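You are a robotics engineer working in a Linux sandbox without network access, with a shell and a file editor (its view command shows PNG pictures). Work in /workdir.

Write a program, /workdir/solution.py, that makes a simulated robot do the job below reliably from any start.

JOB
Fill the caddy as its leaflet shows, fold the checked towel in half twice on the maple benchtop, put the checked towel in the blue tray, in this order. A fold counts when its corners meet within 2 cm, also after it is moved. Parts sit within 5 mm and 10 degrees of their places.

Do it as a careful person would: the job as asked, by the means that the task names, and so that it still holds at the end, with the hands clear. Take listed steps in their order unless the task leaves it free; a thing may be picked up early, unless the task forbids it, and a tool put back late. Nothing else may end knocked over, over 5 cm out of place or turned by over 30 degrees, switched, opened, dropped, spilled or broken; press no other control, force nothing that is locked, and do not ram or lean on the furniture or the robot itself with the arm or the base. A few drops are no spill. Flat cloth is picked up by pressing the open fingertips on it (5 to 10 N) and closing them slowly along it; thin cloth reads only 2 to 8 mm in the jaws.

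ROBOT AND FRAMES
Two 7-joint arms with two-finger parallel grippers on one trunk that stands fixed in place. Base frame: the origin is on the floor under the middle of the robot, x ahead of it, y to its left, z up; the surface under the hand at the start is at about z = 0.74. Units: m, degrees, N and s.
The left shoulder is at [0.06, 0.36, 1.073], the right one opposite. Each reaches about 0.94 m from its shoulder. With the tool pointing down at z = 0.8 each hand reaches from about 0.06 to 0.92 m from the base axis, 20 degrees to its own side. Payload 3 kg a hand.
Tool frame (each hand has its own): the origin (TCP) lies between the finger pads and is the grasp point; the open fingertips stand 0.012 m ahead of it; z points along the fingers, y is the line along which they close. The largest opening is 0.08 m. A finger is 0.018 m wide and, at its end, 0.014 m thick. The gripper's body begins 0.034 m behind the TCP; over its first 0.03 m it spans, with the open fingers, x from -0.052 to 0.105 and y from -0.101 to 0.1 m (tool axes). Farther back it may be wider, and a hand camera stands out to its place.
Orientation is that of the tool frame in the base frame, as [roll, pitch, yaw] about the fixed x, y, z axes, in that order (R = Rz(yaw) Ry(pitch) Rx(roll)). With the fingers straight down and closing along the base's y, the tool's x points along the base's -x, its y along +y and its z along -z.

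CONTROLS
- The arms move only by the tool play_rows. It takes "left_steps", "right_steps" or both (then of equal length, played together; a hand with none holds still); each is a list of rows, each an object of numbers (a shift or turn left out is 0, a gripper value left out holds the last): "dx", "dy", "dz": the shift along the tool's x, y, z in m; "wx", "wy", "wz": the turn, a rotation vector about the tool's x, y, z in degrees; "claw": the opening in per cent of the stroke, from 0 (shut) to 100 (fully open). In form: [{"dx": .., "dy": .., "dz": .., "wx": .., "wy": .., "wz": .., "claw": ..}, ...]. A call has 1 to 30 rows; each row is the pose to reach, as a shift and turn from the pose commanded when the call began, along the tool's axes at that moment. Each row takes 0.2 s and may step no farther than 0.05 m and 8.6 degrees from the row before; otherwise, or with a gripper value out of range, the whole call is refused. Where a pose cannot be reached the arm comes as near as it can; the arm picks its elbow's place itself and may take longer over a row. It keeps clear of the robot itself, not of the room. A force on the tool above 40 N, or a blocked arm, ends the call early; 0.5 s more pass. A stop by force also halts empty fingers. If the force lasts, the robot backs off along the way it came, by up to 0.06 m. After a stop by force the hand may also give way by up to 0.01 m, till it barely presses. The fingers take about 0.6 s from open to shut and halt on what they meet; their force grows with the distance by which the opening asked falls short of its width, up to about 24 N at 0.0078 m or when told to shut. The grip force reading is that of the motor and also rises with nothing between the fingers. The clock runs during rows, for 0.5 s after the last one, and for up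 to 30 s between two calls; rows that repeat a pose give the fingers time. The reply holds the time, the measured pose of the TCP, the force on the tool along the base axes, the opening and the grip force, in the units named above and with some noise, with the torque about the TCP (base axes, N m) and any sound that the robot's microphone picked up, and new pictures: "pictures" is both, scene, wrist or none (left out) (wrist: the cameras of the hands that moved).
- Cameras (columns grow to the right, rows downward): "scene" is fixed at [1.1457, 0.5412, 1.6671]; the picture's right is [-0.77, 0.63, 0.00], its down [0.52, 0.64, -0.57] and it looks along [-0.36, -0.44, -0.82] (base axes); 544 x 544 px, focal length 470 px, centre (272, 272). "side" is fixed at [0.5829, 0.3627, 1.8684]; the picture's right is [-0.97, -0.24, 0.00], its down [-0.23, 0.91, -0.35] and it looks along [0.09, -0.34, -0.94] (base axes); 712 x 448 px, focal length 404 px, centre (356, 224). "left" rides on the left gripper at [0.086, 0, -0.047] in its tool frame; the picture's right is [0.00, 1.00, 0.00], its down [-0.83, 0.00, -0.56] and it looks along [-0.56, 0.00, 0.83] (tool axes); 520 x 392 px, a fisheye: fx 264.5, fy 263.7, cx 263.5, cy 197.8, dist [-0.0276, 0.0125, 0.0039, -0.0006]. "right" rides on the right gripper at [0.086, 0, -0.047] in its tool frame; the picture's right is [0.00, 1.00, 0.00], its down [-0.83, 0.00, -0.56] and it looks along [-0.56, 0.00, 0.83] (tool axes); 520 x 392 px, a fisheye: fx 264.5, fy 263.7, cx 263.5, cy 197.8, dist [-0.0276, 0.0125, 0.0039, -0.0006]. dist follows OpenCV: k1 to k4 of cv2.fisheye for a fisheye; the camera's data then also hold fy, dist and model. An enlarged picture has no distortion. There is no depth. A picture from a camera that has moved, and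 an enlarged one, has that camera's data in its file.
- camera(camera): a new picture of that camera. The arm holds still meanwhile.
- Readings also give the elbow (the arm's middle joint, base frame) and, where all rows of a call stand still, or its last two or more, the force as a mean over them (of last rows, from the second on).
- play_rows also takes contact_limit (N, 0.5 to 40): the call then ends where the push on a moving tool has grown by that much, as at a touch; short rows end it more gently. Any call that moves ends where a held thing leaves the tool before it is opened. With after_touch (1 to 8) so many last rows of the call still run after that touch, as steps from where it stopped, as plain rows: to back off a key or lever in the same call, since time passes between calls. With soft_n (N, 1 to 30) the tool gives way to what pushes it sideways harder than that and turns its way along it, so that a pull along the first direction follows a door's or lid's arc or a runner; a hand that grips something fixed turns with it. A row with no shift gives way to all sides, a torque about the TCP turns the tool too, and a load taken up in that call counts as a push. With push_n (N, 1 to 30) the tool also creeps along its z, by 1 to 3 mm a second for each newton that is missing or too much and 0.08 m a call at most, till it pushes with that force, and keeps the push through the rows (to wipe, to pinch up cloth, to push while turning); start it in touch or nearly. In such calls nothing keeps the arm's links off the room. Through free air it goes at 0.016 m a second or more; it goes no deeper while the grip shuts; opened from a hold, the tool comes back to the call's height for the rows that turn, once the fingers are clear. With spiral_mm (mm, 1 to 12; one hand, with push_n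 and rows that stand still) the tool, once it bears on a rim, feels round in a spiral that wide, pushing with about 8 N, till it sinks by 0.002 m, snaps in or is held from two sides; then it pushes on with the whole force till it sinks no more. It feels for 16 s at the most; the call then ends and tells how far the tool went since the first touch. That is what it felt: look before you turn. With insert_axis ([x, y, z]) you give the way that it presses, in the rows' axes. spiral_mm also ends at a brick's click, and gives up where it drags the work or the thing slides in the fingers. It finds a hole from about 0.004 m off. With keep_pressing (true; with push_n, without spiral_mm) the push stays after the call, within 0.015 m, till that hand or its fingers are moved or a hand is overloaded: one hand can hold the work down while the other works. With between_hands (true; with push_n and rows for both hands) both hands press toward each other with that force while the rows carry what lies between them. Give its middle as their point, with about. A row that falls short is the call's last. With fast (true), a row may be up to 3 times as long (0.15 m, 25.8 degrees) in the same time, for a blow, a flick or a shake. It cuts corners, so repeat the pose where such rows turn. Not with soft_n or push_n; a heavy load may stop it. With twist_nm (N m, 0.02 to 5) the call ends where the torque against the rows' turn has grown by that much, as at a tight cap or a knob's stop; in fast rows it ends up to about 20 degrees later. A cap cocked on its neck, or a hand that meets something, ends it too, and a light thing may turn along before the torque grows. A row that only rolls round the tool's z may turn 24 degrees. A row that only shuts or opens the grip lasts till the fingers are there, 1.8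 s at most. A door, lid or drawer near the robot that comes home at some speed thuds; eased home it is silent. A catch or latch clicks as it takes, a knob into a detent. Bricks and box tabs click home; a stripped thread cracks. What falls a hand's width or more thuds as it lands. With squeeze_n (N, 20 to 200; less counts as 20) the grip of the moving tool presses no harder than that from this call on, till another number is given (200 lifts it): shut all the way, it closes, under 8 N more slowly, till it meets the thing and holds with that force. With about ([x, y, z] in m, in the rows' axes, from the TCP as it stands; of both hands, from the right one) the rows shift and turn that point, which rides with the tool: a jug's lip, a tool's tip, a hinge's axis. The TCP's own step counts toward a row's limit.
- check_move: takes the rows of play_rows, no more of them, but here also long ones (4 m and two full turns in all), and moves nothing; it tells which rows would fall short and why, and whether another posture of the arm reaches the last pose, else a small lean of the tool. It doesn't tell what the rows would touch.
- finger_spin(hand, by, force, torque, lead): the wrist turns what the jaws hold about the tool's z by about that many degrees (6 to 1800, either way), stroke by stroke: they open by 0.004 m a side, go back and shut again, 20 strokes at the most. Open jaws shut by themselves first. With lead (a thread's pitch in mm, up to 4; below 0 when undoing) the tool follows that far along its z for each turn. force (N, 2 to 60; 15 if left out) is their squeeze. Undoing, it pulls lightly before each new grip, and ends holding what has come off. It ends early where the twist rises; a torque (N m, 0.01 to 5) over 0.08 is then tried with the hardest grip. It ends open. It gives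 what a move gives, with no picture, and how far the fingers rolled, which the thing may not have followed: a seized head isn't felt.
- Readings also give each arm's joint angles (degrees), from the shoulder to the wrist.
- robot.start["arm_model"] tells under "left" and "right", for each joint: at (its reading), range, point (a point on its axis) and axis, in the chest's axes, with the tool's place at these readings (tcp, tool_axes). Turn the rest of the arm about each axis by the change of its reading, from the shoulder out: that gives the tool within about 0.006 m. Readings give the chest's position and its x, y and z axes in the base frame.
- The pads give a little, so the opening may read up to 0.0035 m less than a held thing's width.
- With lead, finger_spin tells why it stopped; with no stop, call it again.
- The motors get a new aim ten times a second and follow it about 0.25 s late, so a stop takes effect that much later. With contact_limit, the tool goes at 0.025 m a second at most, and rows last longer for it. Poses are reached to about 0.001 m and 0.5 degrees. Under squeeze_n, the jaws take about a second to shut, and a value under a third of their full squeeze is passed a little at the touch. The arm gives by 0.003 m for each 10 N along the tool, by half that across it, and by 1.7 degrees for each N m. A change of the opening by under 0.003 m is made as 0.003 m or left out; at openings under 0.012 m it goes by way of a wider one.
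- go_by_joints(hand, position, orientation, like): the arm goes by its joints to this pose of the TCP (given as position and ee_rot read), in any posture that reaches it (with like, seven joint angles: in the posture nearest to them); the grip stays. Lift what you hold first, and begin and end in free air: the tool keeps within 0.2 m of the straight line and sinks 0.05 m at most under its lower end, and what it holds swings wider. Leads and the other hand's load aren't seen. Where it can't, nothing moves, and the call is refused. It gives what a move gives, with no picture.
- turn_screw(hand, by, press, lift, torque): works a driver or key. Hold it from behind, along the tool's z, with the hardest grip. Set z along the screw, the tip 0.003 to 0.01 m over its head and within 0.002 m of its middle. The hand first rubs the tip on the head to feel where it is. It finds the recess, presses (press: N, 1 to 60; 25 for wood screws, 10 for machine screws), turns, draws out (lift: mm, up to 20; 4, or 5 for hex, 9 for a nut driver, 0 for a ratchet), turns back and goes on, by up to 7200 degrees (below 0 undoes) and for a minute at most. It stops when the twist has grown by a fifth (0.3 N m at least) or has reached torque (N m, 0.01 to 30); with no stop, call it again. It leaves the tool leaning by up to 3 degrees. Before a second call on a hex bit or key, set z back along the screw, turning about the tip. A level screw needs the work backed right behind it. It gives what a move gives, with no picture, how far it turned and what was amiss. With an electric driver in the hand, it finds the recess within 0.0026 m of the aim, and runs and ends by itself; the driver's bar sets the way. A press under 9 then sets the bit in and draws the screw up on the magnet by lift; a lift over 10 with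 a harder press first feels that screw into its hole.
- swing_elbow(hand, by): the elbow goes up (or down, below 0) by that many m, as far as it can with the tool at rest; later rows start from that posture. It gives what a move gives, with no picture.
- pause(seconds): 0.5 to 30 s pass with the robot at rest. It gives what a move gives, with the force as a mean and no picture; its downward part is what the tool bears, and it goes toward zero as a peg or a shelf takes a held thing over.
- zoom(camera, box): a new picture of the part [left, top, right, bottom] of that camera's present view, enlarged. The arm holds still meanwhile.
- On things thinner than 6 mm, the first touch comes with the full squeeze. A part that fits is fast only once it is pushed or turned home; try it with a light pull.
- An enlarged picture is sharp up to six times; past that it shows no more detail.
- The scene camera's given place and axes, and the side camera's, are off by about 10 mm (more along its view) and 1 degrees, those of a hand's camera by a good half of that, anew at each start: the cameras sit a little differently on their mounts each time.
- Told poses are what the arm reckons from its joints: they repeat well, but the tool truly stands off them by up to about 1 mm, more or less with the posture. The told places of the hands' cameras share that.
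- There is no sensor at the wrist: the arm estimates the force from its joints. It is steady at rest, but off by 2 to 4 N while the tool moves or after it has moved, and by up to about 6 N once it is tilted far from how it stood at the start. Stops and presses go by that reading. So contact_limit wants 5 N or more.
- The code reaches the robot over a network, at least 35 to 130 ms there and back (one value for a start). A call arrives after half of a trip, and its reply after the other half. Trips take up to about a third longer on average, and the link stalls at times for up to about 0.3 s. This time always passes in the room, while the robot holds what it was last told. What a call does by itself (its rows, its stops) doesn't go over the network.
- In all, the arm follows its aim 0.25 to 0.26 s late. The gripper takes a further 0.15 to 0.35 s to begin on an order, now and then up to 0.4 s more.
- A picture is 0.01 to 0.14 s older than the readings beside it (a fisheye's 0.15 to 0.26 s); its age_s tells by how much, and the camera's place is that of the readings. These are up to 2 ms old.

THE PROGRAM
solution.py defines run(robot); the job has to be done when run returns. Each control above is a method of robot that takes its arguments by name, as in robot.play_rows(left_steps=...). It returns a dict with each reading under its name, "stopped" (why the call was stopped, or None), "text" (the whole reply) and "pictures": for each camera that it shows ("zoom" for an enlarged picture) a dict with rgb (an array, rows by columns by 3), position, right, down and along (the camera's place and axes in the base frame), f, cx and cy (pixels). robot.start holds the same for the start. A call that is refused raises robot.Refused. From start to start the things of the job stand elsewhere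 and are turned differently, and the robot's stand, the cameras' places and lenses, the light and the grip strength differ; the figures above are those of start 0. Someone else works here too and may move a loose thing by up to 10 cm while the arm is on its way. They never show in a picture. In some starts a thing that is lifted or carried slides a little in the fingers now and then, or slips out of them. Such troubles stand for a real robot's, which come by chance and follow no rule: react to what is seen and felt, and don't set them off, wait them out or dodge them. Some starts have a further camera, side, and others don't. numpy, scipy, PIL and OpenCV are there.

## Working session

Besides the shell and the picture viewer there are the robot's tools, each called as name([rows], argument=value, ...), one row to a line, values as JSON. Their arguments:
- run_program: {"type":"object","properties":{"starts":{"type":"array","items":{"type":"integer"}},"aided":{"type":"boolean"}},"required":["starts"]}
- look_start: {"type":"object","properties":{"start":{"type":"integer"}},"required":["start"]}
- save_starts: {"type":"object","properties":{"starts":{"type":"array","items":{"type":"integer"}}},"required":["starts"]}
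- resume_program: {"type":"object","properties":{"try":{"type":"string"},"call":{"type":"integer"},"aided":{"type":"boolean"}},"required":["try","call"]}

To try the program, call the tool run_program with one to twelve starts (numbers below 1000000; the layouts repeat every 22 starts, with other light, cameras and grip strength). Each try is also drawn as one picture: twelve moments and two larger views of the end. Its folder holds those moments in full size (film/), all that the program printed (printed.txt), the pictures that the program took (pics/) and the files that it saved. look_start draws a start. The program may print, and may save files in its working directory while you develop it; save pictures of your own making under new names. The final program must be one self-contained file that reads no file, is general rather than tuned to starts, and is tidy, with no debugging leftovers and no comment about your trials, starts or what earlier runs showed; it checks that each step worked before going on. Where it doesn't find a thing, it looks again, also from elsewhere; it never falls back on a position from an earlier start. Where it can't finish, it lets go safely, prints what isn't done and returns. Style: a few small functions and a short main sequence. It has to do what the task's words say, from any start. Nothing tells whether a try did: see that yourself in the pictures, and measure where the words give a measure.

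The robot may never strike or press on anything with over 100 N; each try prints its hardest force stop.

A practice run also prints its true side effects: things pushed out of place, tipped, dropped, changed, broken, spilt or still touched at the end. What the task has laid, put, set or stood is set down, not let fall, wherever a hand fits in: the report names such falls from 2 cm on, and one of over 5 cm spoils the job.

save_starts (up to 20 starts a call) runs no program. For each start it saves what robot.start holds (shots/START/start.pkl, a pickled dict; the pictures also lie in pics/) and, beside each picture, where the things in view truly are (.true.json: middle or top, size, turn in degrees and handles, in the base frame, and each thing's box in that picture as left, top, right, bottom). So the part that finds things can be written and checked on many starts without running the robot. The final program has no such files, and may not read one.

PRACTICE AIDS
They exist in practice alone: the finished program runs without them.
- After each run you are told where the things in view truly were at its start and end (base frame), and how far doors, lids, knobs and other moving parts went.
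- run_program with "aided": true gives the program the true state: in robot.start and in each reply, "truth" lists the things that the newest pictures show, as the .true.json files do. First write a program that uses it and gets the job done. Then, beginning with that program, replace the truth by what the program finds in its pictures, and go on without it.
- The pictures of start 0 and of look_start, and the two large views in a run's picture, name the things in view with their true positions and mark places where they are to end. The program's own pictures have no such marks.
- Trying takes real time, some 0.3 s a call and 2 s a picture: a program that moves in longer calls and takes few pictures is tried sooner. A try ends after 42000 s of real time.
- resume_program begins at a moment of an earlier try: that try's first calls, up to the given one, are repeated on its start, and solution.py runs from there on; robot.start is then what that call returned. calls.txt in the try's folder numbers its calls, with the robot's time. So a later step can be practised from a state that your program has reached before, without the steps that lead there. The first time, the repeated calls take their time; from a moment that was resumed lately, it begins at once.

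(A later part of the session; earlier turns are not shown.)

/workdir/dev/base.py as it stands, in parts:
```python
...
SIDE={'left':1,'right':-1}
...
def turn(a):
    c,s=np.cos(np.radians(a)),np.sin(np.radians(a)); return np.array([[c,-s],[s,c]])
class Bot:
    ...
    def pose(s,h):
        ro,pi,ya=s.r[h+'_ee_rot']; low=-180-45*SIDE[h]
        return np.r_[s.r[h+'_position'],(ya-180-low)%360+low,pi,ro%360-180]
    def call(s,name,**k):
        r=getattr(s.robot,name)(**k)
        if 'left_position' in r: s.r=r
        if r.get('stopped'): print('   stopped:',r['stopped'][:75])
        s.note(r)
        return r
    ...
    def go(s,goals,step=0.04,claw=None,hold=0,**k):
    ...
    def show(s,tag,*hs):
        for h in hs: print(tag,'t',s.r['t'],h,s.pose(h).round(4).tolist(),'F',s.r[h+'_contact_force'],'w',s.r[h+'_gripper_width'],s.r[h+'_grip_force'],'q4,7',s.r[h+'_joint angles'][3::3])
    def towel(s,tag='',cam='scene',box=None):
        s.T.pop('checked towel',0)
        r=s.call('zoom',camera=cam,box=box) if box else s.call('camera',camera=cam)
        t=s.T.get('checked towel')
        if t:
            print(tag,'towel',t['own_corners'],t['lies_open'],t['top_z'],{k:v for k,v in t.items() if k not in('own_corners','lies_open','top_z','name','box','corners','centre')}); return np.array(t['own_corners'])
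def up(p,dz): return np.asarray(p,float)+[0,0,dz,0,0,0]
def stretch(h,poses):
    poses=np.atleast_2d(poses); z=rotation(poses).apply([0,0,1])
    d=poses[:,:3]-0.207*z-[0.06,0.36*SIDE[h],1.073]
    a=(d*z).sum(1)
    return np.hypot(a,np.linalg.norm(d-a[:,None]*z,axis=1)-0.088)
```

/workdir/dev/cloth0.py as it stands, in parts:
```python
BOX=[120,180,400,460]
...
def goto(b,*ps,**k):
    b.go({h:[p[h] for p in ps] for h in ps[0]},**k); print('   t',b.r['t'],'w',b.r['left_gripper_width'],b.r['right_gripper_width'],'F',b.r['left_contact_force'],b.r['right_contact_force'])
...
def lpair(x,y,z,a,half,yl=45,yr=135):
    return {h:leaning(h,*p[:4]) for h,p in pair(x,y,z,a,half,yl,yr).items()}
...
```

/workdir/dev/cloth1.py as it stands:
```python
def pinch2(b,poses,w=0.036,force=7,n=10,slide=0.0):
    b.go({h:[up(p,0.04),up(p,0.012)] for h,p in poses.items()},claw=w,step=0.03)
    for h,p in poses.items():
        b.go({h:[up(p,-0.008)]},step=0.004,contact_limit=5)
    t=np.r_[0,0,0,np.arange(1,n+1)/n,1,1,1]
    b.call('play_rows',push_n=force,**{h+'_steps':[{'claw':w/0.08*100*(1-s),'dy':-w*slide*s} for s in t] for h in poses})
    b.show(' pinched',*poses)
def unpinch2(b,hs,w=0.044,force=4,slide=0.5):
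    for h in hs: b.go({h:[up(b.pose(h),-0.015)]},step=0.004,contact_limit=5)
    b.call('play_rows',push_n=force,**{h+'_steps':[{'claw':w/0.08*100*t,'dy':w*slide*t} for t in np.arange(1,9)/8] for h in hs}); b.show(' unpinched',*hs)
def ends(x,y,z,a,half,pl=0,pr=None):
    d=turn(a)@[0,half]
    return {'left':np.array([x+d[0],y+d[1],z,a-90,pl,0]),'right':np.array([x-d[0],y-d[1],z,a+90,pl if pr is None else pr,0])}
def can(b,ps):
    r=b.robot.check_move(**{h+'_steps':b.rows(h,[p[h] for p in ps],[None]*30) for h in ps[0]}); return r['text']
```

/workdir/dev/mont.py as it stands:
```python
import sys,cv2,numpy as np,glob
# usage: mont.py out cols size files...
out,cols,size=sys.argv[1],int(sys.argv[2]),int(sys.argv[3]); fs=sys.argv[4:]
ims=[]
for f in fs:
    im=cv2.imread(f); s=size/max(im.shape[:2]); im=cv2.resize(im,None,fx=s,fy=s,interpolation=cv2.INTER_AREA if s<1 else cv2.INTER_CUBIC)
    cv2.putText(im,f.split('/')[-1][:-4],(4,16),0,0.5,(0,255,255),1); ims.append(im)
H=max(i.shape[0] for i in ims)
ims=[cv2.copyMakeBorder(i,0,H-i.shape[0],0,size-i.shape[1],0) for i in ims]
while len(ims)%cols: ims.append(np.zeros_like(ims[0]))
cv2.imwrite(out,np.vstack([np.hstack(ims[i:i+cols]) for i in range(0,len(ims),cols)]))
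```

resume_program(try="018_start0", call=131, aided=true)

```text
start 0: the program ran to its end; ended at 265 s after 22 calls; force stops 0; side effects: none; picture: runs/019_start0/film.png
truly, at the start (base frame, m): seasoning caddy middle [0.854, -0.351, 0.753], turned -96.0 degrees; wholegrain mustard pot middle [0.711, -0.284, 0.778], turned -96.0 degrees; cayenne tin middle [0.701, -0.11, 0.779], turned -48.0 degrees; cornstarch shaker middle [0.715, -0.362, 0.783], turned -67.0 degrees; small salt shaker middle [0.79, -0.112, 0.774], turned -52.0 degrees; tablespoon scoop middle [0.592, -0.322, 0.75], turned -74.0 degrees; teaspoon scoop middle [0.576, -0.168, 0.748], turned -74.0 degrees; checked towel middle [0.767, 0.066, 0.745], its own corners [[0.588, 0.21, 0.744], [0.809, 0.107, 0.763], [0.916, -0.11, 0.741], [0.9, 0.207, 0.741]], 65% lying open; maple benchtop top [0.93, 0.0, 0.74], turned -90.0 degrees; linen tray top [0.786, 0.396, 0.744], turned -85.0 degrees; blue tray middle [0.786, 0.396, 0.75], turned -85.0 degrees
truly, at the end (base frame, m): seasoning caddy middle [0.854, -0.351, 0.753], turned -96.0 degrees; wholegrain mustard pot middle [0.891, -0.264, 0.784], turned -88.0 degrees; cayenne tin middle [0.887, -0.328, 0.785], turned -95.0 degrees; cornstarch shaker middle [0.882, -0.389, 0.789], turned -65.0 degrees; small salt shaker middle [0.875, -0.454, 0.78], turned -45.0 degrees; tablespoon scoop middle [0.542, -0.371, 0.75], turned -48.0 degrees; teaspoon scoop middle [0.81, -0.409, 0.754], turned -95.0 degrees; checked towel middle [0.659, -0.005, 0.752], its own corners [[0.605, 0.119, 0.741], [0.625, -0.101, 0.742], [0.672, 0.054, 0.741], [0.614, 0.107, 0.741]], 29% lying open; maple benchtop top [0.93, 0.0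, 0.74], turned -90.0 degrees; linen tray top [0.786, 0.396, 0.744], turned -85.0 degrees; blue tray middle [0.786, 0.396, 0.75], turned -85.0 degrees
0 towel [[0.57, -0.141, 0.741], [0.568, -0.127, 0.741], [0.57, 0.189, 0.741], [0.572, 0.172, 0.744]] 0.51 0.759 {}
{'left': array([ 0.59099958,  0.02311646,  0.753     , -0.36435617, 20.        ,
        0.        ]), 'right': array([7.30996745e-01, 2.22261733e-02, 7.53000000e-01, 1.79635644e+02,
       0.00000000e+00, 0.00000000e+00])}
   t 223.8 w 0.0799 0.0799 F [0.8, -1.0, -2.1] [-0.2, 0.8, -1.3]
   t 226.3 w 0.0799 0.0799 F [0.6, -0.9, -3.0] [0.1, 0.9, 0.1]
SHORT left [ 0.59099958  0.02311646  0.813      -0.36435617 20.          0.        ] [ 0.5766  0.0496  0.8346 -0.4    19.9     0.1   ] [0.49366763]
   t 228.3 w 0.0799 0.0799 F [0.7, 0.9, -1.3] [-0.3, -1.4, -0.5]
SHORT left [ 0.59099958  0.02311646  0.765      -0.36435617 20.          0.        ] [ 0.5765  0.0497  0.8346 -0.4    19.9     0.1   ] [0.50450565]
SHORT right [7.30996745e-01 2.22261733e-02 7.65000000e-01 1.79635644e+02
 0.00000000e+00 0.00000000e+00] [ 7.321e-01  2.210e-02  8.140e-01  1.796e+02 -2.000e-01  2.000e-01] [0.69164055]
   stopped: stopped in row 23 (left hand): the force on the tool changed by as much as 
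 pinched t 246.8 left [0.592, 0.0249, 0.757, -0.2, 20.5, 0.4] F [1.8, -0.8, 8.3] w 0.002 24.2 q4,7 [118.0, 38.5]
 pinched t 246.8 right [0.7318, 0.0223, 0.754, 179.6, 0.0, 0.0] F [-4.2, -1.2, 7.2] w 0.0017 23.7 q4,7 [53.3, -129.3]
1 towel [[0.576, -0.123, 0.743], [0.576, -0.122, 0.741], [0.564, 0.17, 0.742], [0.563, 0.15, 0.744]] 0.45 0.766 {}
   stopped: stopped in row 1 (left hand): the arm was blocked (arm near the other arm);
   t 247.8 w 0.002 0.0017 F [2.4, -0.8, 0.7] [-3.1, -0.2, 0.1]
   t 252.8 w 0.0017 0.0017 F [1.7, -2.6, -1.4] [-0.2, 4.2, -3.9]
2 towel [[0.483, 0.123, 0.796], [0.543, -0.105, 0.741], [0.628, 0.021, 0.743], [0.505, 0.084, 0.777]] 0.19 0.929 {}
   t 254.3 w 0.0017 0.0017 F [0.4, -4.5, -0.2] [-1.9, 6.6, -0.6]
   t 258.5 w 0.0017 0.0017 F [0.1, -3.2, -1.1] [-2.2, 3.1, 1.0]
3 towel [[0.605, 0.12, 0.741], [0.622, -0.1, 0.741], [0.671, 0.054, 0.741], [0.614, 0.108, 0.741]] 0.27 0.785 {}
   t 259.9 w 0.0158 0.0155 F [-1.4, 0.3, -1.2] [0.4, 0.2, -0.3]
   t 261.5 w 0.0158 0.0155 F [-0.1, -0.1, -1.8] [-1.3, 1.6, 1.6]
   t 265.1 w 0.0799 0.0799 F [1.5, -0.5, -0.6] [-1.9, 0.0, -0.5]
5 towel [[0.605, 0.119, 0.741], [0.625, -0.101, 0.742], [0.672, 0.054, 0.741], [0.614, 0.107, 0.741]] 0.29 0.786 {}
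5 towel [[0.605, 0.119, 0.741], [0.625, -0.101, 0.742], [0.672, 0.054, 0.741], [0.614, 0.107, 0.741]] 0.29 0.786 {}
103.89863514900208 265.1
```

```bash
cd /workdir && head -14 runs/019_start0/printed.txt | cut -c1-200; tail -4 runs/019_start0/calls.txt; python dev/mont.py view/z.png 4 400 $(ls runs/019_start0/pics/*.png | tail -7)
```

```text
0 towel [[0.57, -0.141, 0.741], [0.568, -0.127, 0.741], [0.57, 0.189, 0.741], [0.572, 0.172, 0.744]] 0.51 0.759 {}
{'left': array([ 0.59099958,  0.02311646,  0.753     , -0.36435617, 20.        ,
        0.        ]), 'right': array([7.30996745e-01, 2.22261733e-02, 7.53000000e-01, 1.79635644e+02,
       0.00000000e+00, 0.00000000e+00])}
   t 223.8 w 0.0799 0.0799 F [0.8, -1.0, -2.1] [-0.2, 0.8, -1.3]
   t 226.3 w 0.0799 0.0799 F [0.6, -0.9, -3.0] [0.1, 0.9, 0.1]
SHORT left [ 0.59099958  0.02311646  0.813      -0.36435617 20.          0.        ] [ 0.5766  0.0496  0.8346 -0.4    19.9     0.1   ] [0.49366763]
   t 228.3 w 0.0799 0.0799 F [0.7, 0.9, -1.3] [-0.3, -1.4, -0.5]
SHORT left [ 0.59099958  0.02311646  0.765      -0.36435617 20.          0.        ] [ 0.5765  0.0497  0.8346 -0.4    19.9     0.1   ] [0.50450565]
SHORT right [7.30996745e-01 2.22261733e-02 7.65000000e-01 1.79635644e+02
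 0.00000000e+00 0.00000000e+00] [ 7.321e-01  2.210e-02  8.140e-01  1.796e+02 -2.000e-01  2.000e-01] [0.69164055]
   stopped: stopped in row 23 (left hand): the force on the tool changed by as much as 
 pinched t 246.8 left [0.592, 0.0249, 0.757, -0.2, 20.5, 0.4] F [1.8, -0.8, 8.3] w 0.002 24.2 q4,7 [118.0, 38.5]
 pinched t 246.8 right [0.7318, 0.0223, 0.754, 179.6, 0.0, 0.0] F [-4.2, -1.2, 7.2] w 0.0017 23.7 q4,7 [53.3, -129.3]
150 261.5 s play_rows
151 265.1 s play_rows
152 265.2 s zoom
153 265.3 s zoom
```

View /workdir/view/z.png

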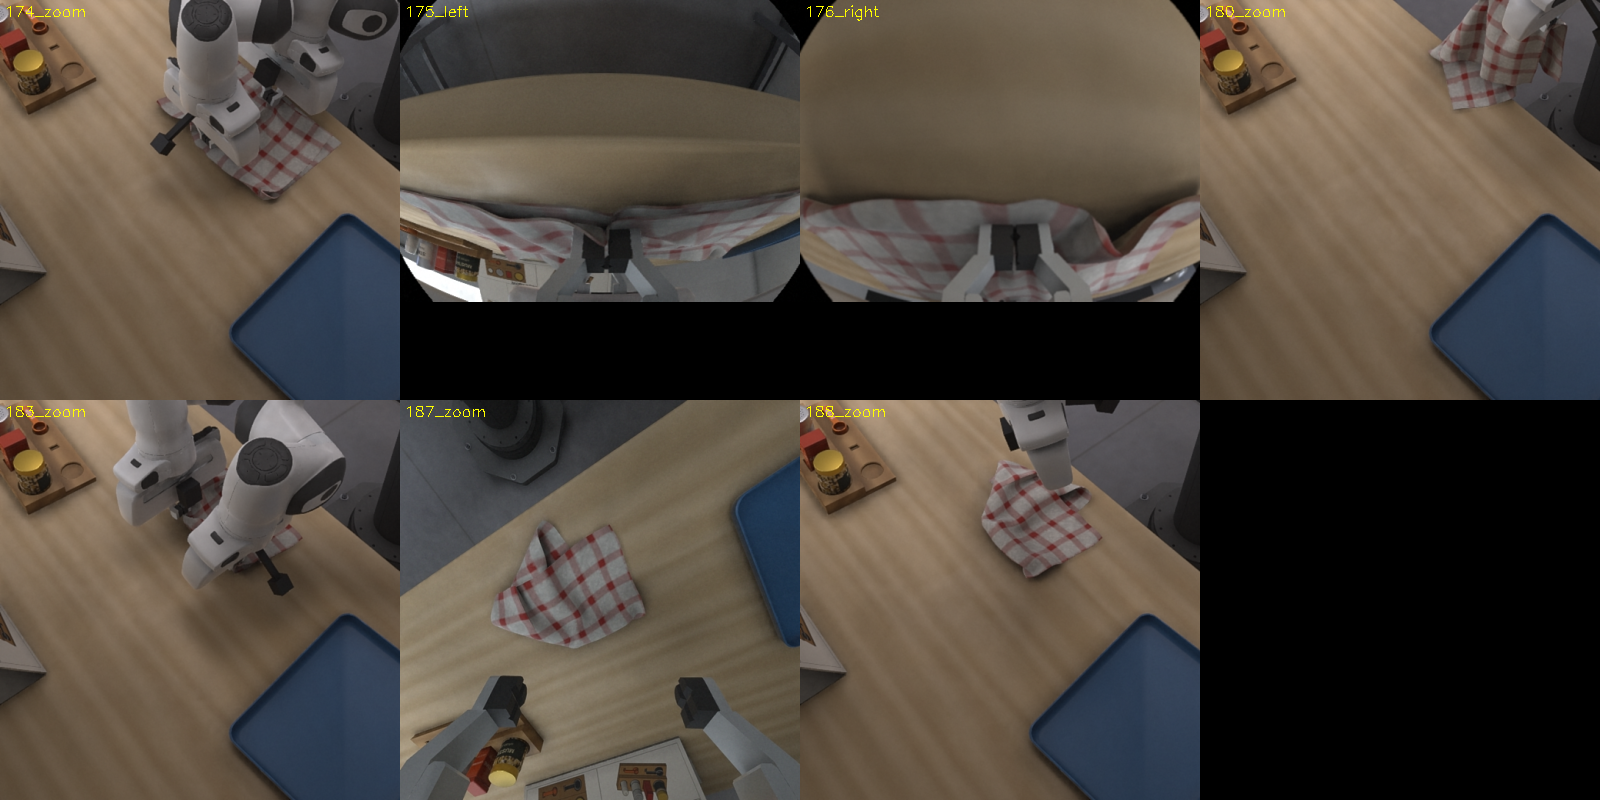

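```bash
cd /workdir
cat > dev/e15.py <<'E'
def run(robot):
    b=Bot(robot); t0=time.time()
    for w,f,x in [(0.05,7,0.59),(0.065,7,0.59),(0.05,10,0.59),(0.08,7,0.59)]:
        P={'left':np.array([x,0.125,0.753,0,0,0]),'right':np.array([x,-0.085,0.753,0,0,0])} if 0 else {'left':np.array([x,0.023,0.753,0,0,0])}
        print('TEST',w,f,x)
        goto(b,{'left':up(P['left'],0.06)})
        pinch2(b,P,w=w,force=f,n=int(w/0.0036))
        b.towel('1','left',[130,60,390,320])
        goto(b,{h:up(b.pose(h),0.04) for h in P},step=0.015)
        b.towel('2','left',[130,60,390,320])
        goto(b,{h:up(b.pose(h),-0.025) for h in P},step=0.015)
        unpinch2(b,P,w=w,slide=0,force=7)
        goto(b,{h:up(b.pose(h),0.08) for h in P},step=0.02)
        b.towel('3','scene',BOX)
    print(time.time()-t0,b.r['t'])
E
cat dev/base.py dev/cloth0.py dev/cloth1.py dev/e15.py > solution.py
```

```text
(no output)
```

resume_program(try="018_start0", call=131, aided=true)

```text
start 0: the program ran to its end; ended at 317 s after 48 calls; force stops 0; side effects: none; picture: runs/020_start0/film.png
truly, at the start (base frame, m): seasoning caddy middle [0.854, -0.351, 0.753], turned -96.0 degrees; wholegrain mustard pot middle [0.711, -0.284, 0.778], turned -96.0 degrees; cayenne tin middle [0.701, -0.11, 0.779], turned -48.0 degrees; cornstarch shaker middle [0.715, -0.362, 0.783], turned -67.0 degrees; small salt shaker middle [0.79, -0.112, 0.774], turned -52.0 degrees; tablespoon scoop middle [0.592, -0.322, 0.75], turned -74.0 degrees; teaspoon scoop middle [0.576, -0.168, 0.748], turned -74.0 degrees; checked towel middle [0.767, 0.066, 0.745], its own corners [[0.588, 0.21, 0.744], [0.809, 0.107, 0.763], [0.916, -0.11, 0.741], [0.9, 0.207, 0.741]], 65% lying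 open; maple benchtop top [0.93, 0.0, 0.74], turned -90.0 degrees; linen tray top [0.786, 0.396, 0.744], turned -85.0 degrees; blue tray middle [0.786, 0.396, 0.75], turned -85.0 degrees
truly, at the end (base frame, m): seasoning caddy middle [0.854, -0.351, 0.753], turned -96.0 degrees; wholegrain mustard pot middle [0.891, -0.264, 0.784], turned -88.0 degrees; cayenne tin middle [0.887, -0.328, 0.785], turned -95.0 degrees; cornstarch shaker middle [0.882, -0.389, 0.789], turned -65.0 degrees; small salt shaker middle [0.875, -0.454, 0.78], turned -45.0 degrees; tablespoon scoop middle [0.542, -0.371, 0.75], turned -48.0 degrees; teaspoon scoop middle [0.81, -0.409, 0.754], turned -95.0 degrees; checked towel middle [0.638, 0.044, 0.743], its own corners [[0.523, -0.09, 0.74], [0.54, -0.096, 0.742], [0.568, 0.212, 0.743], [0.55, 0.154, 0.742]], 50% lying open; maple benchtop top [0.93, 0.0, 0.74], turned -90.0 degrees; linen tray top [0.786, 0.396, 0.744], turned -85.0 degrees; blue tray middle [0.786, 0.396, 0.75], turned -85.0 degrees
799 F [0.5, 0.5, -0.7] [-0.6, 2.5, 0.1]
   stopped: stopped in row 4 (left hand): the force on the tool changed by as much as w
 unpinched t 265.6 left [0.5907, 0.0215, 0.7553, 0.3, 0.3, -0.4] F [1.9, -2.0, 5.3] w 0.0644 0.1 q4,7 [105.0, 11.0]
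   t 267.0 w 0.0647 0.0799 F [0.5, 0.5, -0.5] [-0.3, 1.7, -0.3]
3 towel [[0.533, -0.1, 0.741], [0.542, -0.099, 0.741], [0.565, 0.205, 0.743], [0.55, 0.148, 0.743]] 0.5 0.765 {}
TEST 0.05 10 0.59
   t 267.9 w 0.0647 0.0799 F [1.1, 0.0, 0.0] [-0.6, 1.8, 0.0]
   stopped: stopped in row 5 (left hand): the force on the tool changed by as much as w
 pinched t 277.1 left [0.5922, 0.0238, 0.7557, -0.1, 0.2, -0.4] F [-0.4, 0.9, 10.2] w 0.0079 14.3 q4,7 [104.9, 10.8]
1 towel [[0.526, -0.076, 0.741], [0.538, -0.087, 0.742], [0.555, 0.187, 0.742], [0.545, 0.125, 0.742]] 0.46 0.775 {}
   t 278.4 w 0.0033 0.0799 F [-1.0, 0.3, -2.3] [-0.5, 1.0, 0.7]
2 towel [[0.52, -0.059, 0.739], [0.537, -0.078, 0.742], [0.553, 0.181, 0.742], [0.542, 0.118, 0.742]] 0.44 0.811 {}
   t 279.5 w 0.0033 0.0799 F [1.3, -0.2, -0.5] [-0.6, 1.1, 0.7]
   stopped: stopped in row 4 (left hand): the force on the tool changed by as much as w
 unpinched t 288.2 left [0.5911, 0.022, 0.7549, -0.2, 0.2, -0.5] F [0.4, -1.4, 5.3] w 0.0495 0.1 q4,7 [104.9, 11.6]
   t 289.6 w 0.0502 0.0799 F [0.8, -1.9, -1.2] [0.1, 1.1, 0.8]
3 towel [[0.532, -0.1, 0.741], [0.547, -0.108, 0.742], [0.563, 0.204, 0.743], [0.547, 0.144, 0.743]] 0.5 0.762 {}
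TEST 0.08 7 0.59
   t 290.5 w 0.0502 0.0799 F [-0.9, -0.7, -0.6] [-0.6, 2.0, 0.0]
   stopped: stopped in row 5 (left hand): the force on the tool changed by as much as w
 pinched t 308.1 left [0.5907, 0.0221, 0.7559, -0.3, 0.3, -0.2] F [-1.2, -1.7, 6.7] w 0.0079 12.6 q4,7 [105.3, 11.3]
1 towel [[0.525, -0.078, 0.74], [0.542, -0.094, 0.742], [0.546, 0.169, 0.743], [0.54, 0.103, 0.742]] 0.46 0.773 {}
   t 309.4 w 0.0069 0.0799 F [0.3, -0.1, -1.6] [-0.2, 1.3, -0.8]
2 towel [[0.516, -0.058, 0.739], [0.536, -0.08, 0.742], [0.545, 0.17, 0.743], [0.538, 0.106, 0.742]] 0.44 0.815 {}
   t 310.5 w 0.0069 0.0799 F [1.5, -0.3, -0.6] [-0.4, 1.2, -0.7]
   stopped: stopped in row 4 (left hand): the force on the tool changed by as much as w
 unpinched t 315.6 left [0.5908, 0.022, 0.7554, -0.2, 0.0, -0.6] F [-1.1, -2.5, 7.7] w 0.0799 0.1 q4,7 [105.0, 12.4]
   t 317.0 w 0.0799 0.0799 F [0.4, 0.1, -2.1] [0.0, 1.5, -1.2]
3 towel [[0.523, -0.09, 0.74], [0.54, -0.096, 0.742], [0.568, 0.212, 0.743], [0.55, 0.154, 0.742]] 0.5 0.765 {}
259.01535415649414 317.0
```

```bash
cd /workdir && grep -v -e stopped -e '^   t' runs/020_start0/printed.txt | head -12| cut -c1-200; python dev/mont.py view/z.png 6 300 $(ls runs/020_start0/pics/*.png | tail -12)
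```

```text
TEST 0.05 7 0.59
 pinched t 235.7 left [0.5912, 0.023, 0.7556, -0.1, 0.5, 0.3] F [1.1, -1.2, 7.2] w 0.0063 9.3 q4,7 [105.1, 8.2]
1 towel [[0.548, -0.111, 0.741], [0.55, -0.097, 0.741], [0.556, 0.171, 0.742], [0.554, 0.136, 0.743]] 0.47 0.766 {}
2 towel [[0.538, -0.099, 0.741], [0.541, -0.085, 0.741], [0.55, 0.163, 0.742], [0.548, 0.123, 0.743]] 0.46 0.796 {}
 unpinched t 247.6 left [0.5908, 0.0221, 0.7549, 0.0, 0.3, 0.1] F [-0.3, -0.4, 7.2] w 0.0492 0.1 q4,7 [104.9, 9.2]
3 towel [[0.547, -0.123, 0.741], [0.549, -0.109, 0.741], [0.564, 0.191, 0.743], [0.556, 0.146, 0.743]] 0.5 0.76 {}
TEST 0.065 7 0.59
 pinched t 258.1 left [0.5906, 0.0229, 0.7561, 0.0, 0.3, 0.0] F [0.0, -1.7, 6.8] w 0.0089 24.0 q4,7 [105.1, 9.7]
1 towel [[0.536, -0.097, 0.742], [0.543, -0.094, 0.741], [0.551, 0.17, 0.743], [0.548, 0.116, 0.743]] 0.46 0.772 {}
2 towel [[0.528, -0.075, 0.741], [0.537, -0.075, 0.741], [0.548, 0.167, 0.742], [0.543, 0.109, 0.742]] 0.44 0.803 {}
 unpinched t 265.6 left [0.5907, 0.0215, 0.7553, 0.3, 0.3, -0.4] F [1.9, -2.0, 5.3] w 0.0644 0.1 q4,7 [105.0, 11.0]
3 towel [[0.533, -0.1, 0.741], [0.542, -0.099, 0.741], [0.565, 0.205, 0.743], [0.55, 0.148, 0.743]] 0.5 0.765 {}
```

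View /workdir/view/z.png

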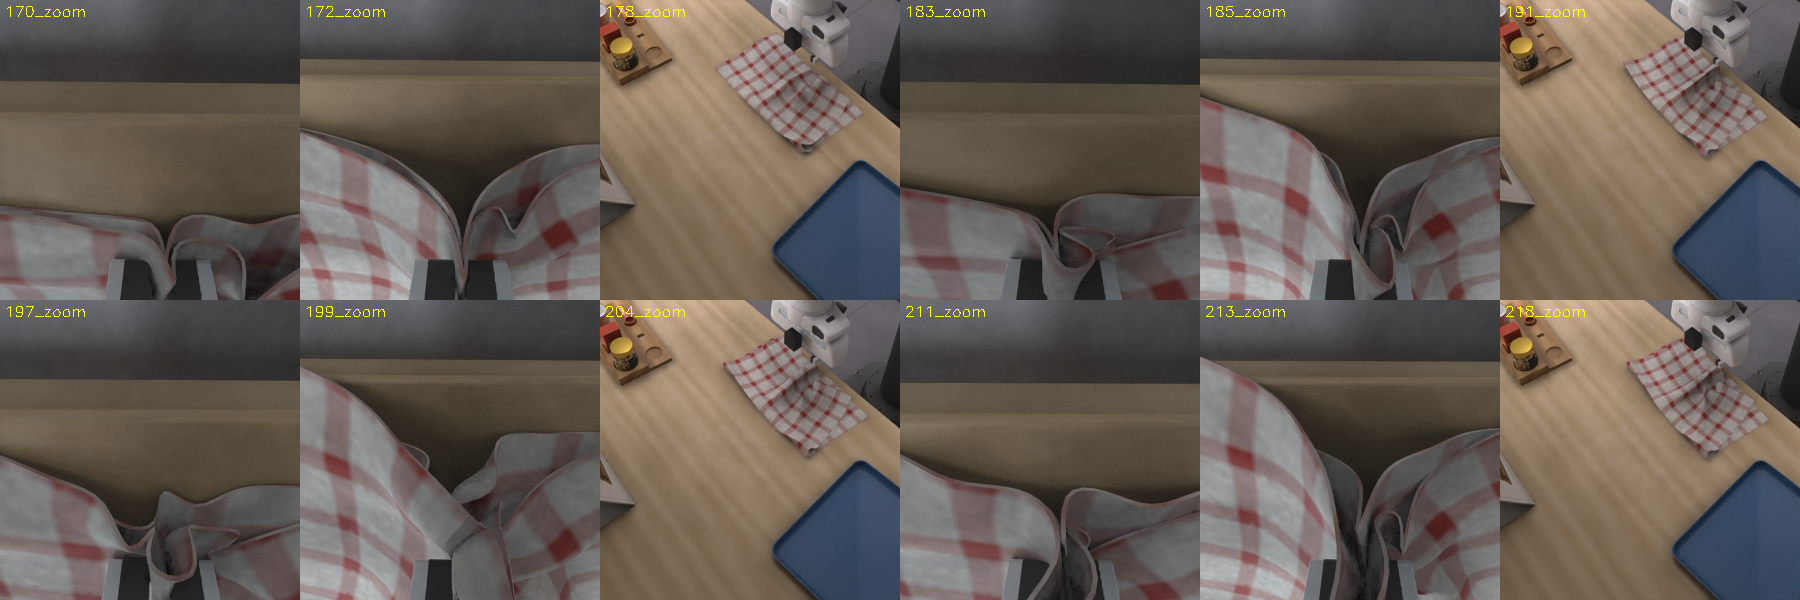

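```bash
cd /workdir
grep -n -E ' 15[0-9]\.' runs/017_start0/calls.txt
cat > dev/e16.py <<'E'
def run(robot):
    b=Bot(robot); t0=time.time(); H=0.137; Y=0.03
    P=lambda x,z:ends(x,Y,z,0,H)
    goto(b,P(0.49,1.13),P(0.49,0.92),step=0.03)
    goto(b,P(0.62,0.91),P(0.705,0.90),step=0.015)
    b.towel('1','scene',BOX)
    goto(b,P(0.70,0.875),P(0.61,0.83),step=0.015)
    c=b.towel('2','scene',BOX); b.call('camera',camera='right');b.call('camera',camera='left')
    G={'left':np.array([c[2,0]+0.046,c[2,1]-0.018,0.775,-90,0,0]),'right':np.array([c[1,0]+0.046,c[1,1]+0.018,0.775,90,0,0])}; print(G)
    goto(b,G,step=0.01)
    b.towel('3','scene',BOX); b.call('camera',camera='right');b.call('camera',camera='left')
    for h in SIDE: b.go({h:[up(b.pose(h),-0.03)]},step=0.004,contact_limit=5)
    b.towel('4','scene',BOX)
    b.call('play_rows',push_n=4,**{h+'_steps':[{'claw':55*t,'dy':-SIDE[h]*0.022*t} for t in np.arange(1,9)/8] for h in SIDE}); b.show(' unpinched',*SIDE)
    b.towel('5','scene',BOX); b.call('camera',camera='right');b.call('camera',camera='left')
    goto(b,{h:up(b.pose(h),0.04) for h in SIDE},step=0.01)
    goto(b,{'left':[0.62,0.06,1.0,-30,-15,0],'right':[0.5,-0.30,1.0,60,0,0]},claw=0.08)
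    c=b.towel('6','left',[80,10,450,380]); b.towel('6','scene',BOX)
    print(time.time()-t0,b.r['t'])
E
cat dev/base.py dev/cloth0.py dev/cloth1.py dev/e16.py > solution.py
```

```text
100:100 151.6 s play_rows
101:101 151.7 s zoom
102:102 151.8 s camera
103:103 153.0 s play_rows
104:104 158.1 s play_rows
105:105 158.2 s zoom
```

resume_program(try="017_start0", call=104, aided=true)

```text
start 0: the program ran to its end; ended at 183 s after 22 calls; force stops 0; side effects: none; picture: runs/021_start0/film.png
truly, at the start (base frame, m): seasoning caddy middle [0.854, -0.351, 0.753], turned -96.0 degrees; wholegrain mustard pot middle [0.711, -0.284, 0.778], turned -96.0 degrees; cayenne tin middle [0.701, -0.11, 0.779], turned -48.0 degrees; cornstarch shaker middle [0.715, -0.362, 0.783], turned -67.0 degrees; small salt shaker middle [0.79, -0.112, 0.774], turned -52.0 degrees; tablespoon scoop middle [0.592, -0.322, 0.75], turned -74.0 degrees; teaspoon scoop middle [0.576, -0.168, 0.748], turned -74.0 degrees; checked towel middle [0.767, 0.066, 0.745], its own corners [[0.588, 0.21, 0.744], [0.809, 0.107, 0.763], [0.916, -0.11, 0.741], [0.9, 0.207, 0.741]], 65% lying open; maple benchtop top [0.93, 0.0, 0.74], turned -90.0 degrees; linen tray top [0.786, 0.396, 0.744], turned -85.0 degrees; blue tray middle [0.786, 0.396, 0.75], turned -85.0 degrees
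truly, at the end (base frame, m): seasoning caddy middle [0.854, -0.351, 0.753], turned -96.0 degrees; wholegrain mustard pot middle [0.891, -0.264, 0.784], turned -88.0 degrees; cayenne tin middle [0.887, -0.328, 0.785], turned -95.0 degrees; cornstarch shaker middle [0.882, -0.389, 0.789], turned -65.0 degrees; small salt shaker middle [0.875, -0.454, 0.78], turned -45.0 degrees; tablespoon scoop middle [0.542, -0.371, 0.75], turned -48.0 degrees; teaspoon scoop middle [0.81, -0.409, 0.754], turned -95.0 degrees; checked towel middle [0.561, 0.046, 0.717], its own corners [[0.546, -0.109, 0.747], [0.503, -0.12, 0.635], [0.523, 0.177, 0.584], [0.516, 0.2, 0.741]], 35% lying open; maple benchtop top [0.93, 0.0, 0.74], turned -90.0 degrees; linen tray top [0.786, 0.396, 0.744], turned -85.0 degrees
   t 161.7 w 0.0023 0.002 F [0.8, -0.3, -1.1] [-0.6, 1.6, 1.0]
   t 165.3 w 0.0023 0.002 F [0.9, -0.8, -1.1] [-0.8, 0.7, -1.6]
1 towel [[0.7, -0.122, 0.873], [0.508, -0.11, 0.645], [0.517, 0.2, 0.637], [0.693, 0.185, 0.878]] 0.52 0.898 {}
   t 167.8 w 0.0023 0.002 F [1.5, -0.4, -1.1] [-0.4, -1.0, -0.6]
2 towel [[0.605, -0.123, 0.802], [0.512, -0.106, 0.633], [0.525, 0.198, 0.63], [0.601, 0.186, 0.804]] 0.4 0.828 {}
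{'left': array([  0.571,   0.18 ,   0.775, -90.   ,   0.   ,   0.   ]), 'right': array([ 5.58e-01, -8.80e-02,  7.75e-01,  9.00e+01,  0.00e+00,  0.00e+00])}
   t 170.4 w 0.0023 0.002 F [0.9, 0.1, -0.8] [-0.2, 0.2, -0.6]
3 towel [[0.552, -0.103, 0.747], [0.508, -0.109, 0.635], [0.52, 0.192, 0.608], [0.566, 0.2, 0.748]] 0.38 0.773 {}
   stopped: stopped in row 8 (left hand): the force on the tool changed by as much as w
   stopped: stopped in row 7 (right hand): the force on the tool changed by as much as 
4 towel [[0.557, -0.107, 0.742], [0.506, -0.109, 0.635], [0.518, 0.192, 0.609], [0.557, 0.2, 0.742]] 0.38 0.761 {}
 unpinched t 177.1 left [0.5506, 0.1803, 0.7548, -90.2, -0.3, -0.6] F [1.8, 0.2, 4.0] w 0.0432 0.1 q4,7 [129.4, -88.6]
 unpinched t 177.1 right [0.5367, -0.0872, 0.7553, 89.8, 0.2, 0.0] F [0.1, 0.3, 4.3] w 0.0439 0.2 q4,7 [124.5, -50.0]
5 towel [[0.557, -0.106, 0.742], [0.5, -0.111, 0.637], [0.527, 0.183, 0.595], [0.521, 0.2, 0.741]] 0.36 0.763 {}
   t 179.0 w 0.0436 0.0436 F [1.0, 0.6, -1.8] [-0.5, 0.8, -1.4]
   t 182.6 w 0.0795 0.0795 F [-0.3, -1.2, -0.2] [-0.5, 0.7, 0.2]
6 towel [[0.546, -0.109, 0.747], [0.503, -0.12, 0.635], [0.523, 0.177, 0.584], [0.516, 0.2, 0.741]] 0.35 0.762 {}
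6 towel [[0.546, -0.109, 0.747], [0.503, -0.12, 0.635], [0.523, 0.177, 0.584], [0.516, 0.2, 0.741]] 0.35 0.762 {}
73.0460991859436 182.6
```

```bash
cd /workdir && head -8 runs/021_start0/printed.txt | cut -c1-200; tail -4 runs/021_start0/calls.txt; python dev/mont.py view/z.png 5 360 $(ls runs/021_start0/pics/*.png | tail -13)
```

```text
   t 161.7 w 0.0023 0.002 F [0.8, -0.3, -1.1] [-0.6, 1.6, 1.0]
   t 165.3 w 0.0023 0.002 F [0.9, -0.8, -1.1] [-0.8, 0.7, -1.6]
1 towel [[0.7, -0.122, 0.873], [0.508, -0.11, 0.645], [0.517, 0.2, 0.637], [0.693, 0.185, 0.878]] 0.52 0.898 {}
   t 167.8 w 0.0023 0.002 F [1.5, -0.4, -1.1] [-0.4, -1.0, -0.6]
2 towel [[0.605, -0.123, 0.802], [0.512, -0.106, 0.633], [0.525, 0.198, 0.63], [0.601, 0.186, 0.804]] 0.4 0.828 {}
{'left': array([  0.571,   0.18 ,   0.775, -90.   ,   0.   ,   0.   ]), 'right': array([ 5.58e-01, -8.80e-02,  7.75e-01,  9.00e+01,  0.00e+00,  0.00e+00])}
   t 170.4 w 0.0023 0.002 F [0.9, 0.1, -0.8] [-0.2, 0.2, -0.6]
3 towel [[0.552, -0.103, 0.747], [0.508, -0.109, 0.635], [0.52, 0.192, 0.608], [0.566, 0.2, 0.748]] 0.38 0.773 {}
123 179.0 s play_rows
124 182.6 s play_rows
125 182.6 s zoom
126 182.7 s zoom
```

View /workdir/view/z.png

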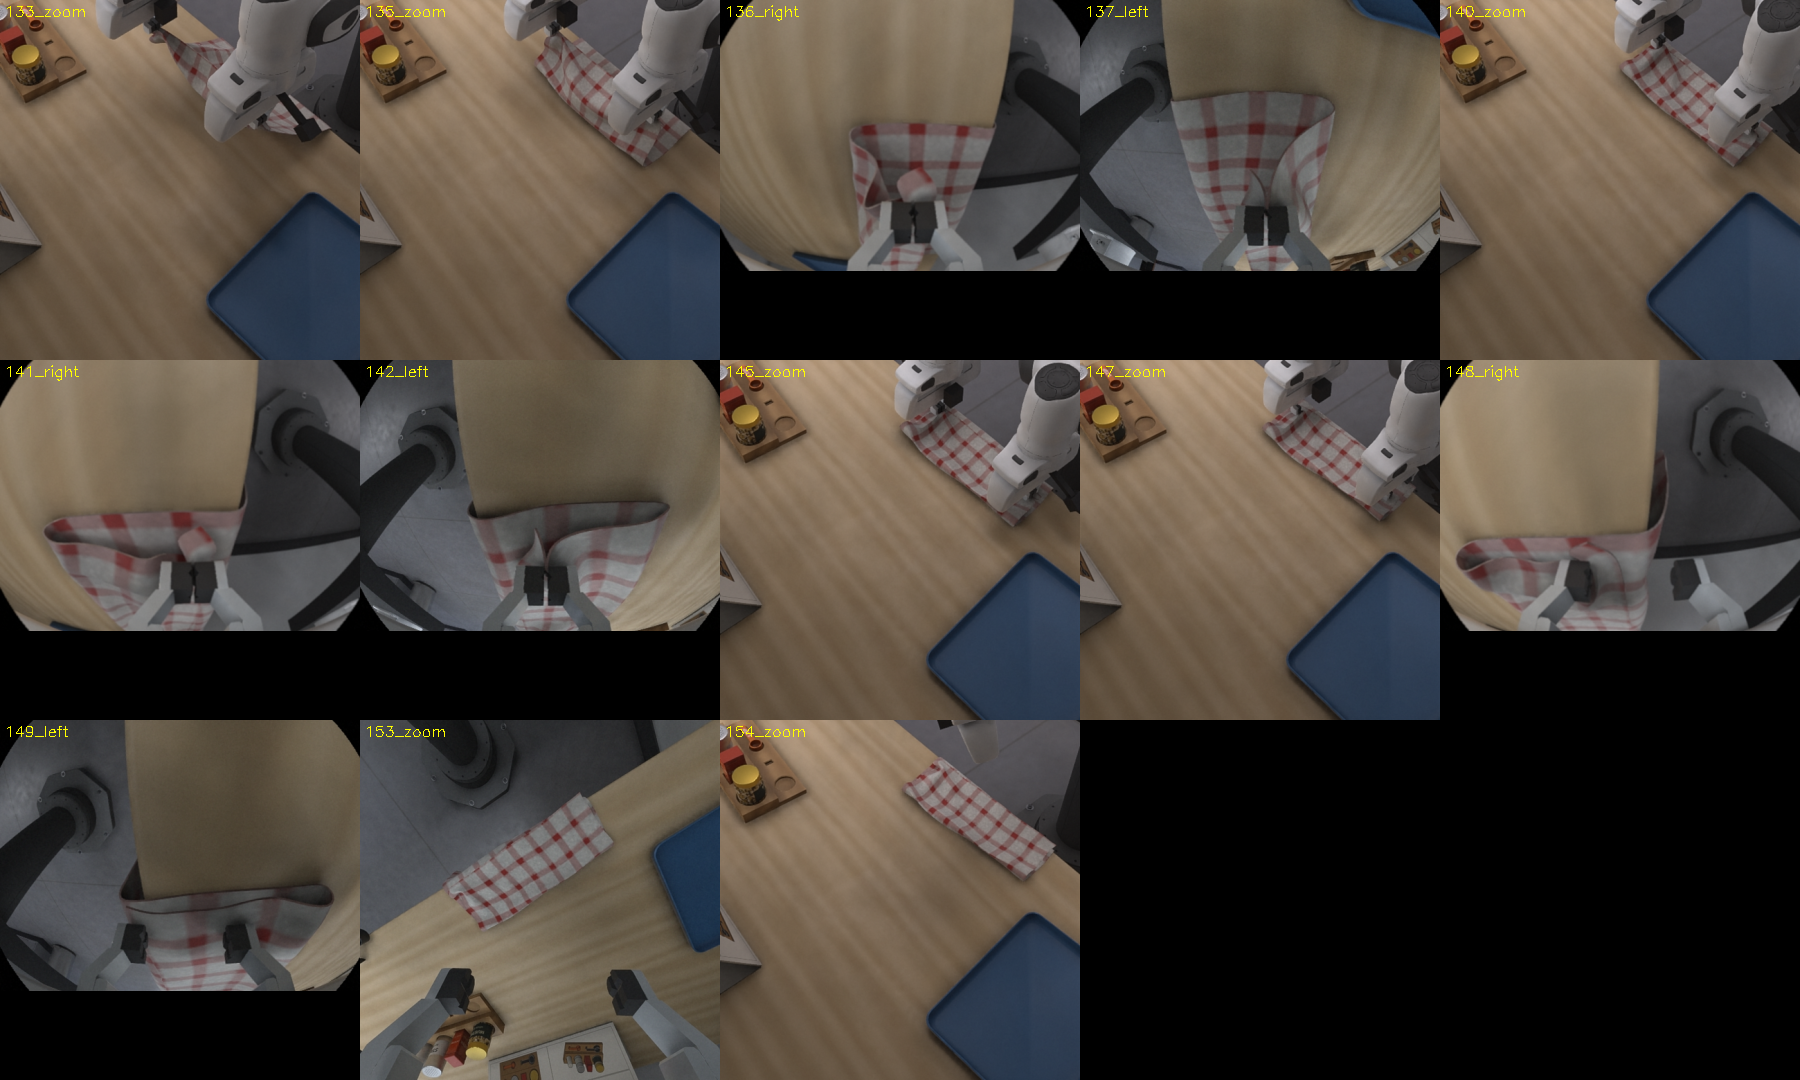

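```bash
cd /workdir
cat > dev/e17.py <<'E'
def run(robot):
    b=Bot(robot); t0=time.time(); S,D=0.042,0.032
    b.go({'left':[[0.5,0.45,1.0,-180,0,0]]})
    c=b.towel('0','scene',BOX)
    R=np.array([c[0,0]+S,c[0,1]-D,0.753,0,0,0])
    b.go({'right':[up(R,0.1)]}); pinch2(b,{'right':R})
    b.call('camera',camera='right')
    goto(b,{'right':up(R,0.025)},{'right':[0.575,0.11,0.79,12,0,0]},step=0.015)
    c=b.towel('1','scene',BOX)
    d=c[3,:2]-c[0,:2]; a=np.degrees(np.arctan2(d[1],d[0])); print('a',a)
    L=np.r_[c[3,:2]+turn(a)@[-S,-D],0.753,a-180,0,0]; print(L,stretch('left',L))
    b.go({'left':[up(L,0.1)]}); pinch2(b,{'left':L})
    b.towel('1','scene',BOX); b.call('camera',camera='left')
    H=np.linalg.norm(b.pose('left')[:3]-b.pose('right')[:3])/2; print('H',H); H=0.154-S; Y=0.03
    P=lambda x,y,z,a:lpair(x,y,z,a,H,-90,90)
    goto(b,{h:up(b.pose(h),0.04) for h in SIDE},step=0.02)
    goto(b,P(0.68,0.10,0.90,-60),P(0.68,0.05,1.05,-30),P(0.68,Y,1.14,0),step=0.02)
    b.towel('3','scene',[120,40,480,400])
    goto(b,P(0.80,Y,1.14,0),P(0.92,Y,1.12,0),step=0.02)
    b.towel('0','scene',BOX)
    goto(b,P(0.91,Y,1.085,0),P(0.83,Y,1.045,0),step=0.012)
    b.towel('1','scene',BOX)
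    goto(b,P(0.745,Y,0.96,0),P(0.655,Y,0.87,0),P(0.575,Y,0.79,0),P(0.562,Y,0.765,0),step=0.015)
    b.towel('2','scene',BOX)
    for h in SIDE: b.go({h:[up(b.pose(h),-0.015)]},step=0.004,contact_limit=5)
    b.call('play_rows',push_n=4,**{h+'_steps':[{'claw':55*t,'dy':-SIDE[h]*0.022*t} for t in np.arange(1,9)/8] for h in SIDE}); b.show(' unpinched',*SIDE)
    goto(b,{h:up(b.pose(h),0.04) for h in SIDE},step=0.01)
    goto(b,{'left':[0.64,0.10,1.02,-30,-15,0],'right':[0.5,-0.25,1.0,90,0,0]},claw=0.08)
    b.towel('5','left',[80,10,450,380]); b.towel('5','side',[235,175,395,335])
    print(time.time()-t0,b.r['t'])
E
cat dev/base.py dev/cloth0.py dev/cloth1.py dev/e17.py > solution.py
```

```text
(no output)
```

resume_program(try="006_start0", call=87, aided=true)

```text
start 0: the program ran to its end; ended at 177 s after 31 calls; force stops 0; side effects: none; picture: runs/022_start0/film.png
truly, at the start (base frame, m): seasoning caddy middle [0.854, -0.351, 0.753], turned -96.0 degrees; wholegrain mustard pot middle [0.711, -0.284, 0.778], turned -96.0 degrees; cayenne tin middle [0.701, -0.11, 0.779], turned -48.0 degrees; cornstarch shaker middle [0.715, -0.362, 0.783], turned -67.0 degrees; small salt shaker middle [0.79, -0.112, 0.774], turned -52.0 degrees; tablespoon scoop middle [0.592, -0.322, 0.75], turned -74.0 degrees; teaspoon scoop middle [0.576, -0.168, 0.748], turned -74.0 degrees; checked towel middle [0.767, 0.066, 0.745], its own corners [[0.588, 0.21, 0.744], [0.809, 0.107, 0.763], [0.916, -0.11, 0.741], [0.9, 0.207, 0.741]], 65% lying open; maple benchtop top [0.93, 0.0, 0.74], turned -90.0 degrees; linen tray top [0.786, 0.396, 0.744], turned -85.0 degrees; blue tray middle [0.786, 0.396, 0.75], turned -85.0 degrees
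truly, at the end (base frame, m): seasoning caddy middle [0.854, -0.351, 0.753], turned -96.0 degrees; wholegrain mustard pot middle [0.891, -0.264, 0.784], turned -88.0 degrees; cayenne tin middle [0.887, -0.328, 0.785], turned -95.0 degrees; cornstarch shaker middle [0.882, -0.389, 0.789], turned -65.0 degrees; small salt shaker middle [0.875, -0.454, 0.78], turned -45.0 degrees; tablespoon scoop middle [0.542, -0.371, 0.75], turned -48.0 degrees; teaspoon scoop middle [0.81, -0.409, 0.754], turned -95.0 degrees; checked towel middle [0.701, 0.039, 0.741], its own corners [[0.513, -0.126, 0.737], [0.869, -0.102, 0.741], [0.889, 0.198, 0.741], [0.513, 0.179, 0.734]], 100% lying open; maple benchtop top [0.93, 0.0, 0.74], turned -90.0 degrees; linen tray top [0.786, 0.396, 0.744], turned -85.0 degrees; blue tray middle [0.786, 0.396, 0.75], turned -85.0 degrees
.107, 0.763], [0.916, -0.11, 0.741], [0.9, 0.207, 0.741]] 0.65 0.763 {}
   stopped: stopped in row 5 (right hand): the force on the tool changed by as much as 
 pinched t 132.8 right [0.6312, 0.1792, 0.7536, 0.0, 0.2, -0.5] F [0.6, 3.2, 7.2] w 0.0023 16.5 q4,7 [49.8, 44.1]
   t 135.1 w 0.0799 0.0023 F [1.1, -0.3, -1.2] [-0.8, 0.0, 0.1]
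1 towel [[0.53, 0.122, 0.768], [0.775, 0.124, 0.743], [0.923, -0.102, 0.741], [0.798, 0.253, 0.741]] 0.64 0.787 {}
a 26.049660764953035
[   0.77431942    0.20580646    0.753      -153.95033924    0.
    0.        ] [0.65262929]
   stopped: stopped in row 5 (left hand): the force on the tool changed by as much as w
 pinched t 148.2 left [0.7756, 0.2056, 0.7539, -153.9, -0.5, -0.1] F [0.5, -0.1, 7.7] w 0.0023 24.2 q4,7 [76.3, -131.9]
1 towel [[0.53, 0.122, 0.768], [0.772, 0.125, 0.747], [0.932, -0.087, 0.741], [0.801, 0.239, 0.747]] 0.61 0.787 {}
H 0.11284977846677414
   t 149.6 w 0.0023 0.0023 F [1.2, 0.1, -1.9] [-0.2, -0.1, -1.3]
   t 154.8 w 0.0023 0.0023 F [-0.2, 0.1, -1.3] [-1.7, 0.6, -1.0]
3 towel [[0.655, -0.12, 1.124], [0.684, -0.093, 0.798], [0.686, 0.201, 0.801], [0.665, 0.178, 1.125]] 0.11 1.145 {}
   t 158.2 w 0.0023 0.0023 F [2.2, 0.1, -2.2] [-0.3, 0.6, 2.0]
0 towel [[0.922, -0.111, 1.082], [0.937, -0.081, 0.792], [0.935, 0.184, 0.779], [0.919, 0.174, 1.092]] 0.13 1.124 {}
   t 161.3 w 0.0023 0.0023 F [1.1, -1.1, 0.0] [-0.2, 1.1, 0.8]
1 towel [[0.813, -0.12, 1.018], [0.894, -0.099, 0.741], [0.919, 0.195, 0.741], [0.815, 0.176, 1.026]] 0.26 1.049 {}
   t 167.6 w 0.0023 0.0023 F [0.9, -0.1, -0.6] [-1.5, -1.0, 1.6]
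2 towel [[0.533, -0.118, 0.753], [0.872, -0.102, 0.741], [0.891, 0.199, 0.741], [0.533, 0.168, 0.757]] 0.93 0.778 {}
   stopped: stopped in row 4 (left hand): the force on the tool changed by as much as w
   stopped: stopped in row 4 (right hand): the force on the tool changed by as much as 
 unpinched t 173.1 left [0.5401, 0.1405, 0.7535, -89.8, 0.0, -0.4] F [1.8, 0.4, 2.9] w 0.0442 1.0 q4,7 [128.9, -53.4]
 unpinched t 173.1 right [0.5396, -0.0833, 0.7535, 90.1, -0.3, 0.5] F [-0.2, 1.8, 1.7] w 0.0439 0.8 q4,7 [123.5, -48.4]
   t 174.7 w 0.0439 0.0439 F [0.6, -0.2, -2.1] [-0.1, -0.6, -0.9]
   t 177.2 w 0.0799 0.0799 F [0.2, -0.5, -1.4] [-1.2, -0.8, -0.8]
5 towel [[0.513, -0.126, 0.737], [0.869, -0.102, 0.741], [0.889, 0.198, 0.741], [0.513, 0.179, 0.734]] 1.0 0.748 {}
5 towel [[0.513, -0.126, 0.737], [0.869, -0.102, 0.741], [0.889, 0.198, 0.741], [0.513, 0.179, 0.734]] 1.0 0.748 {}
202.7753803730011 177.2
```

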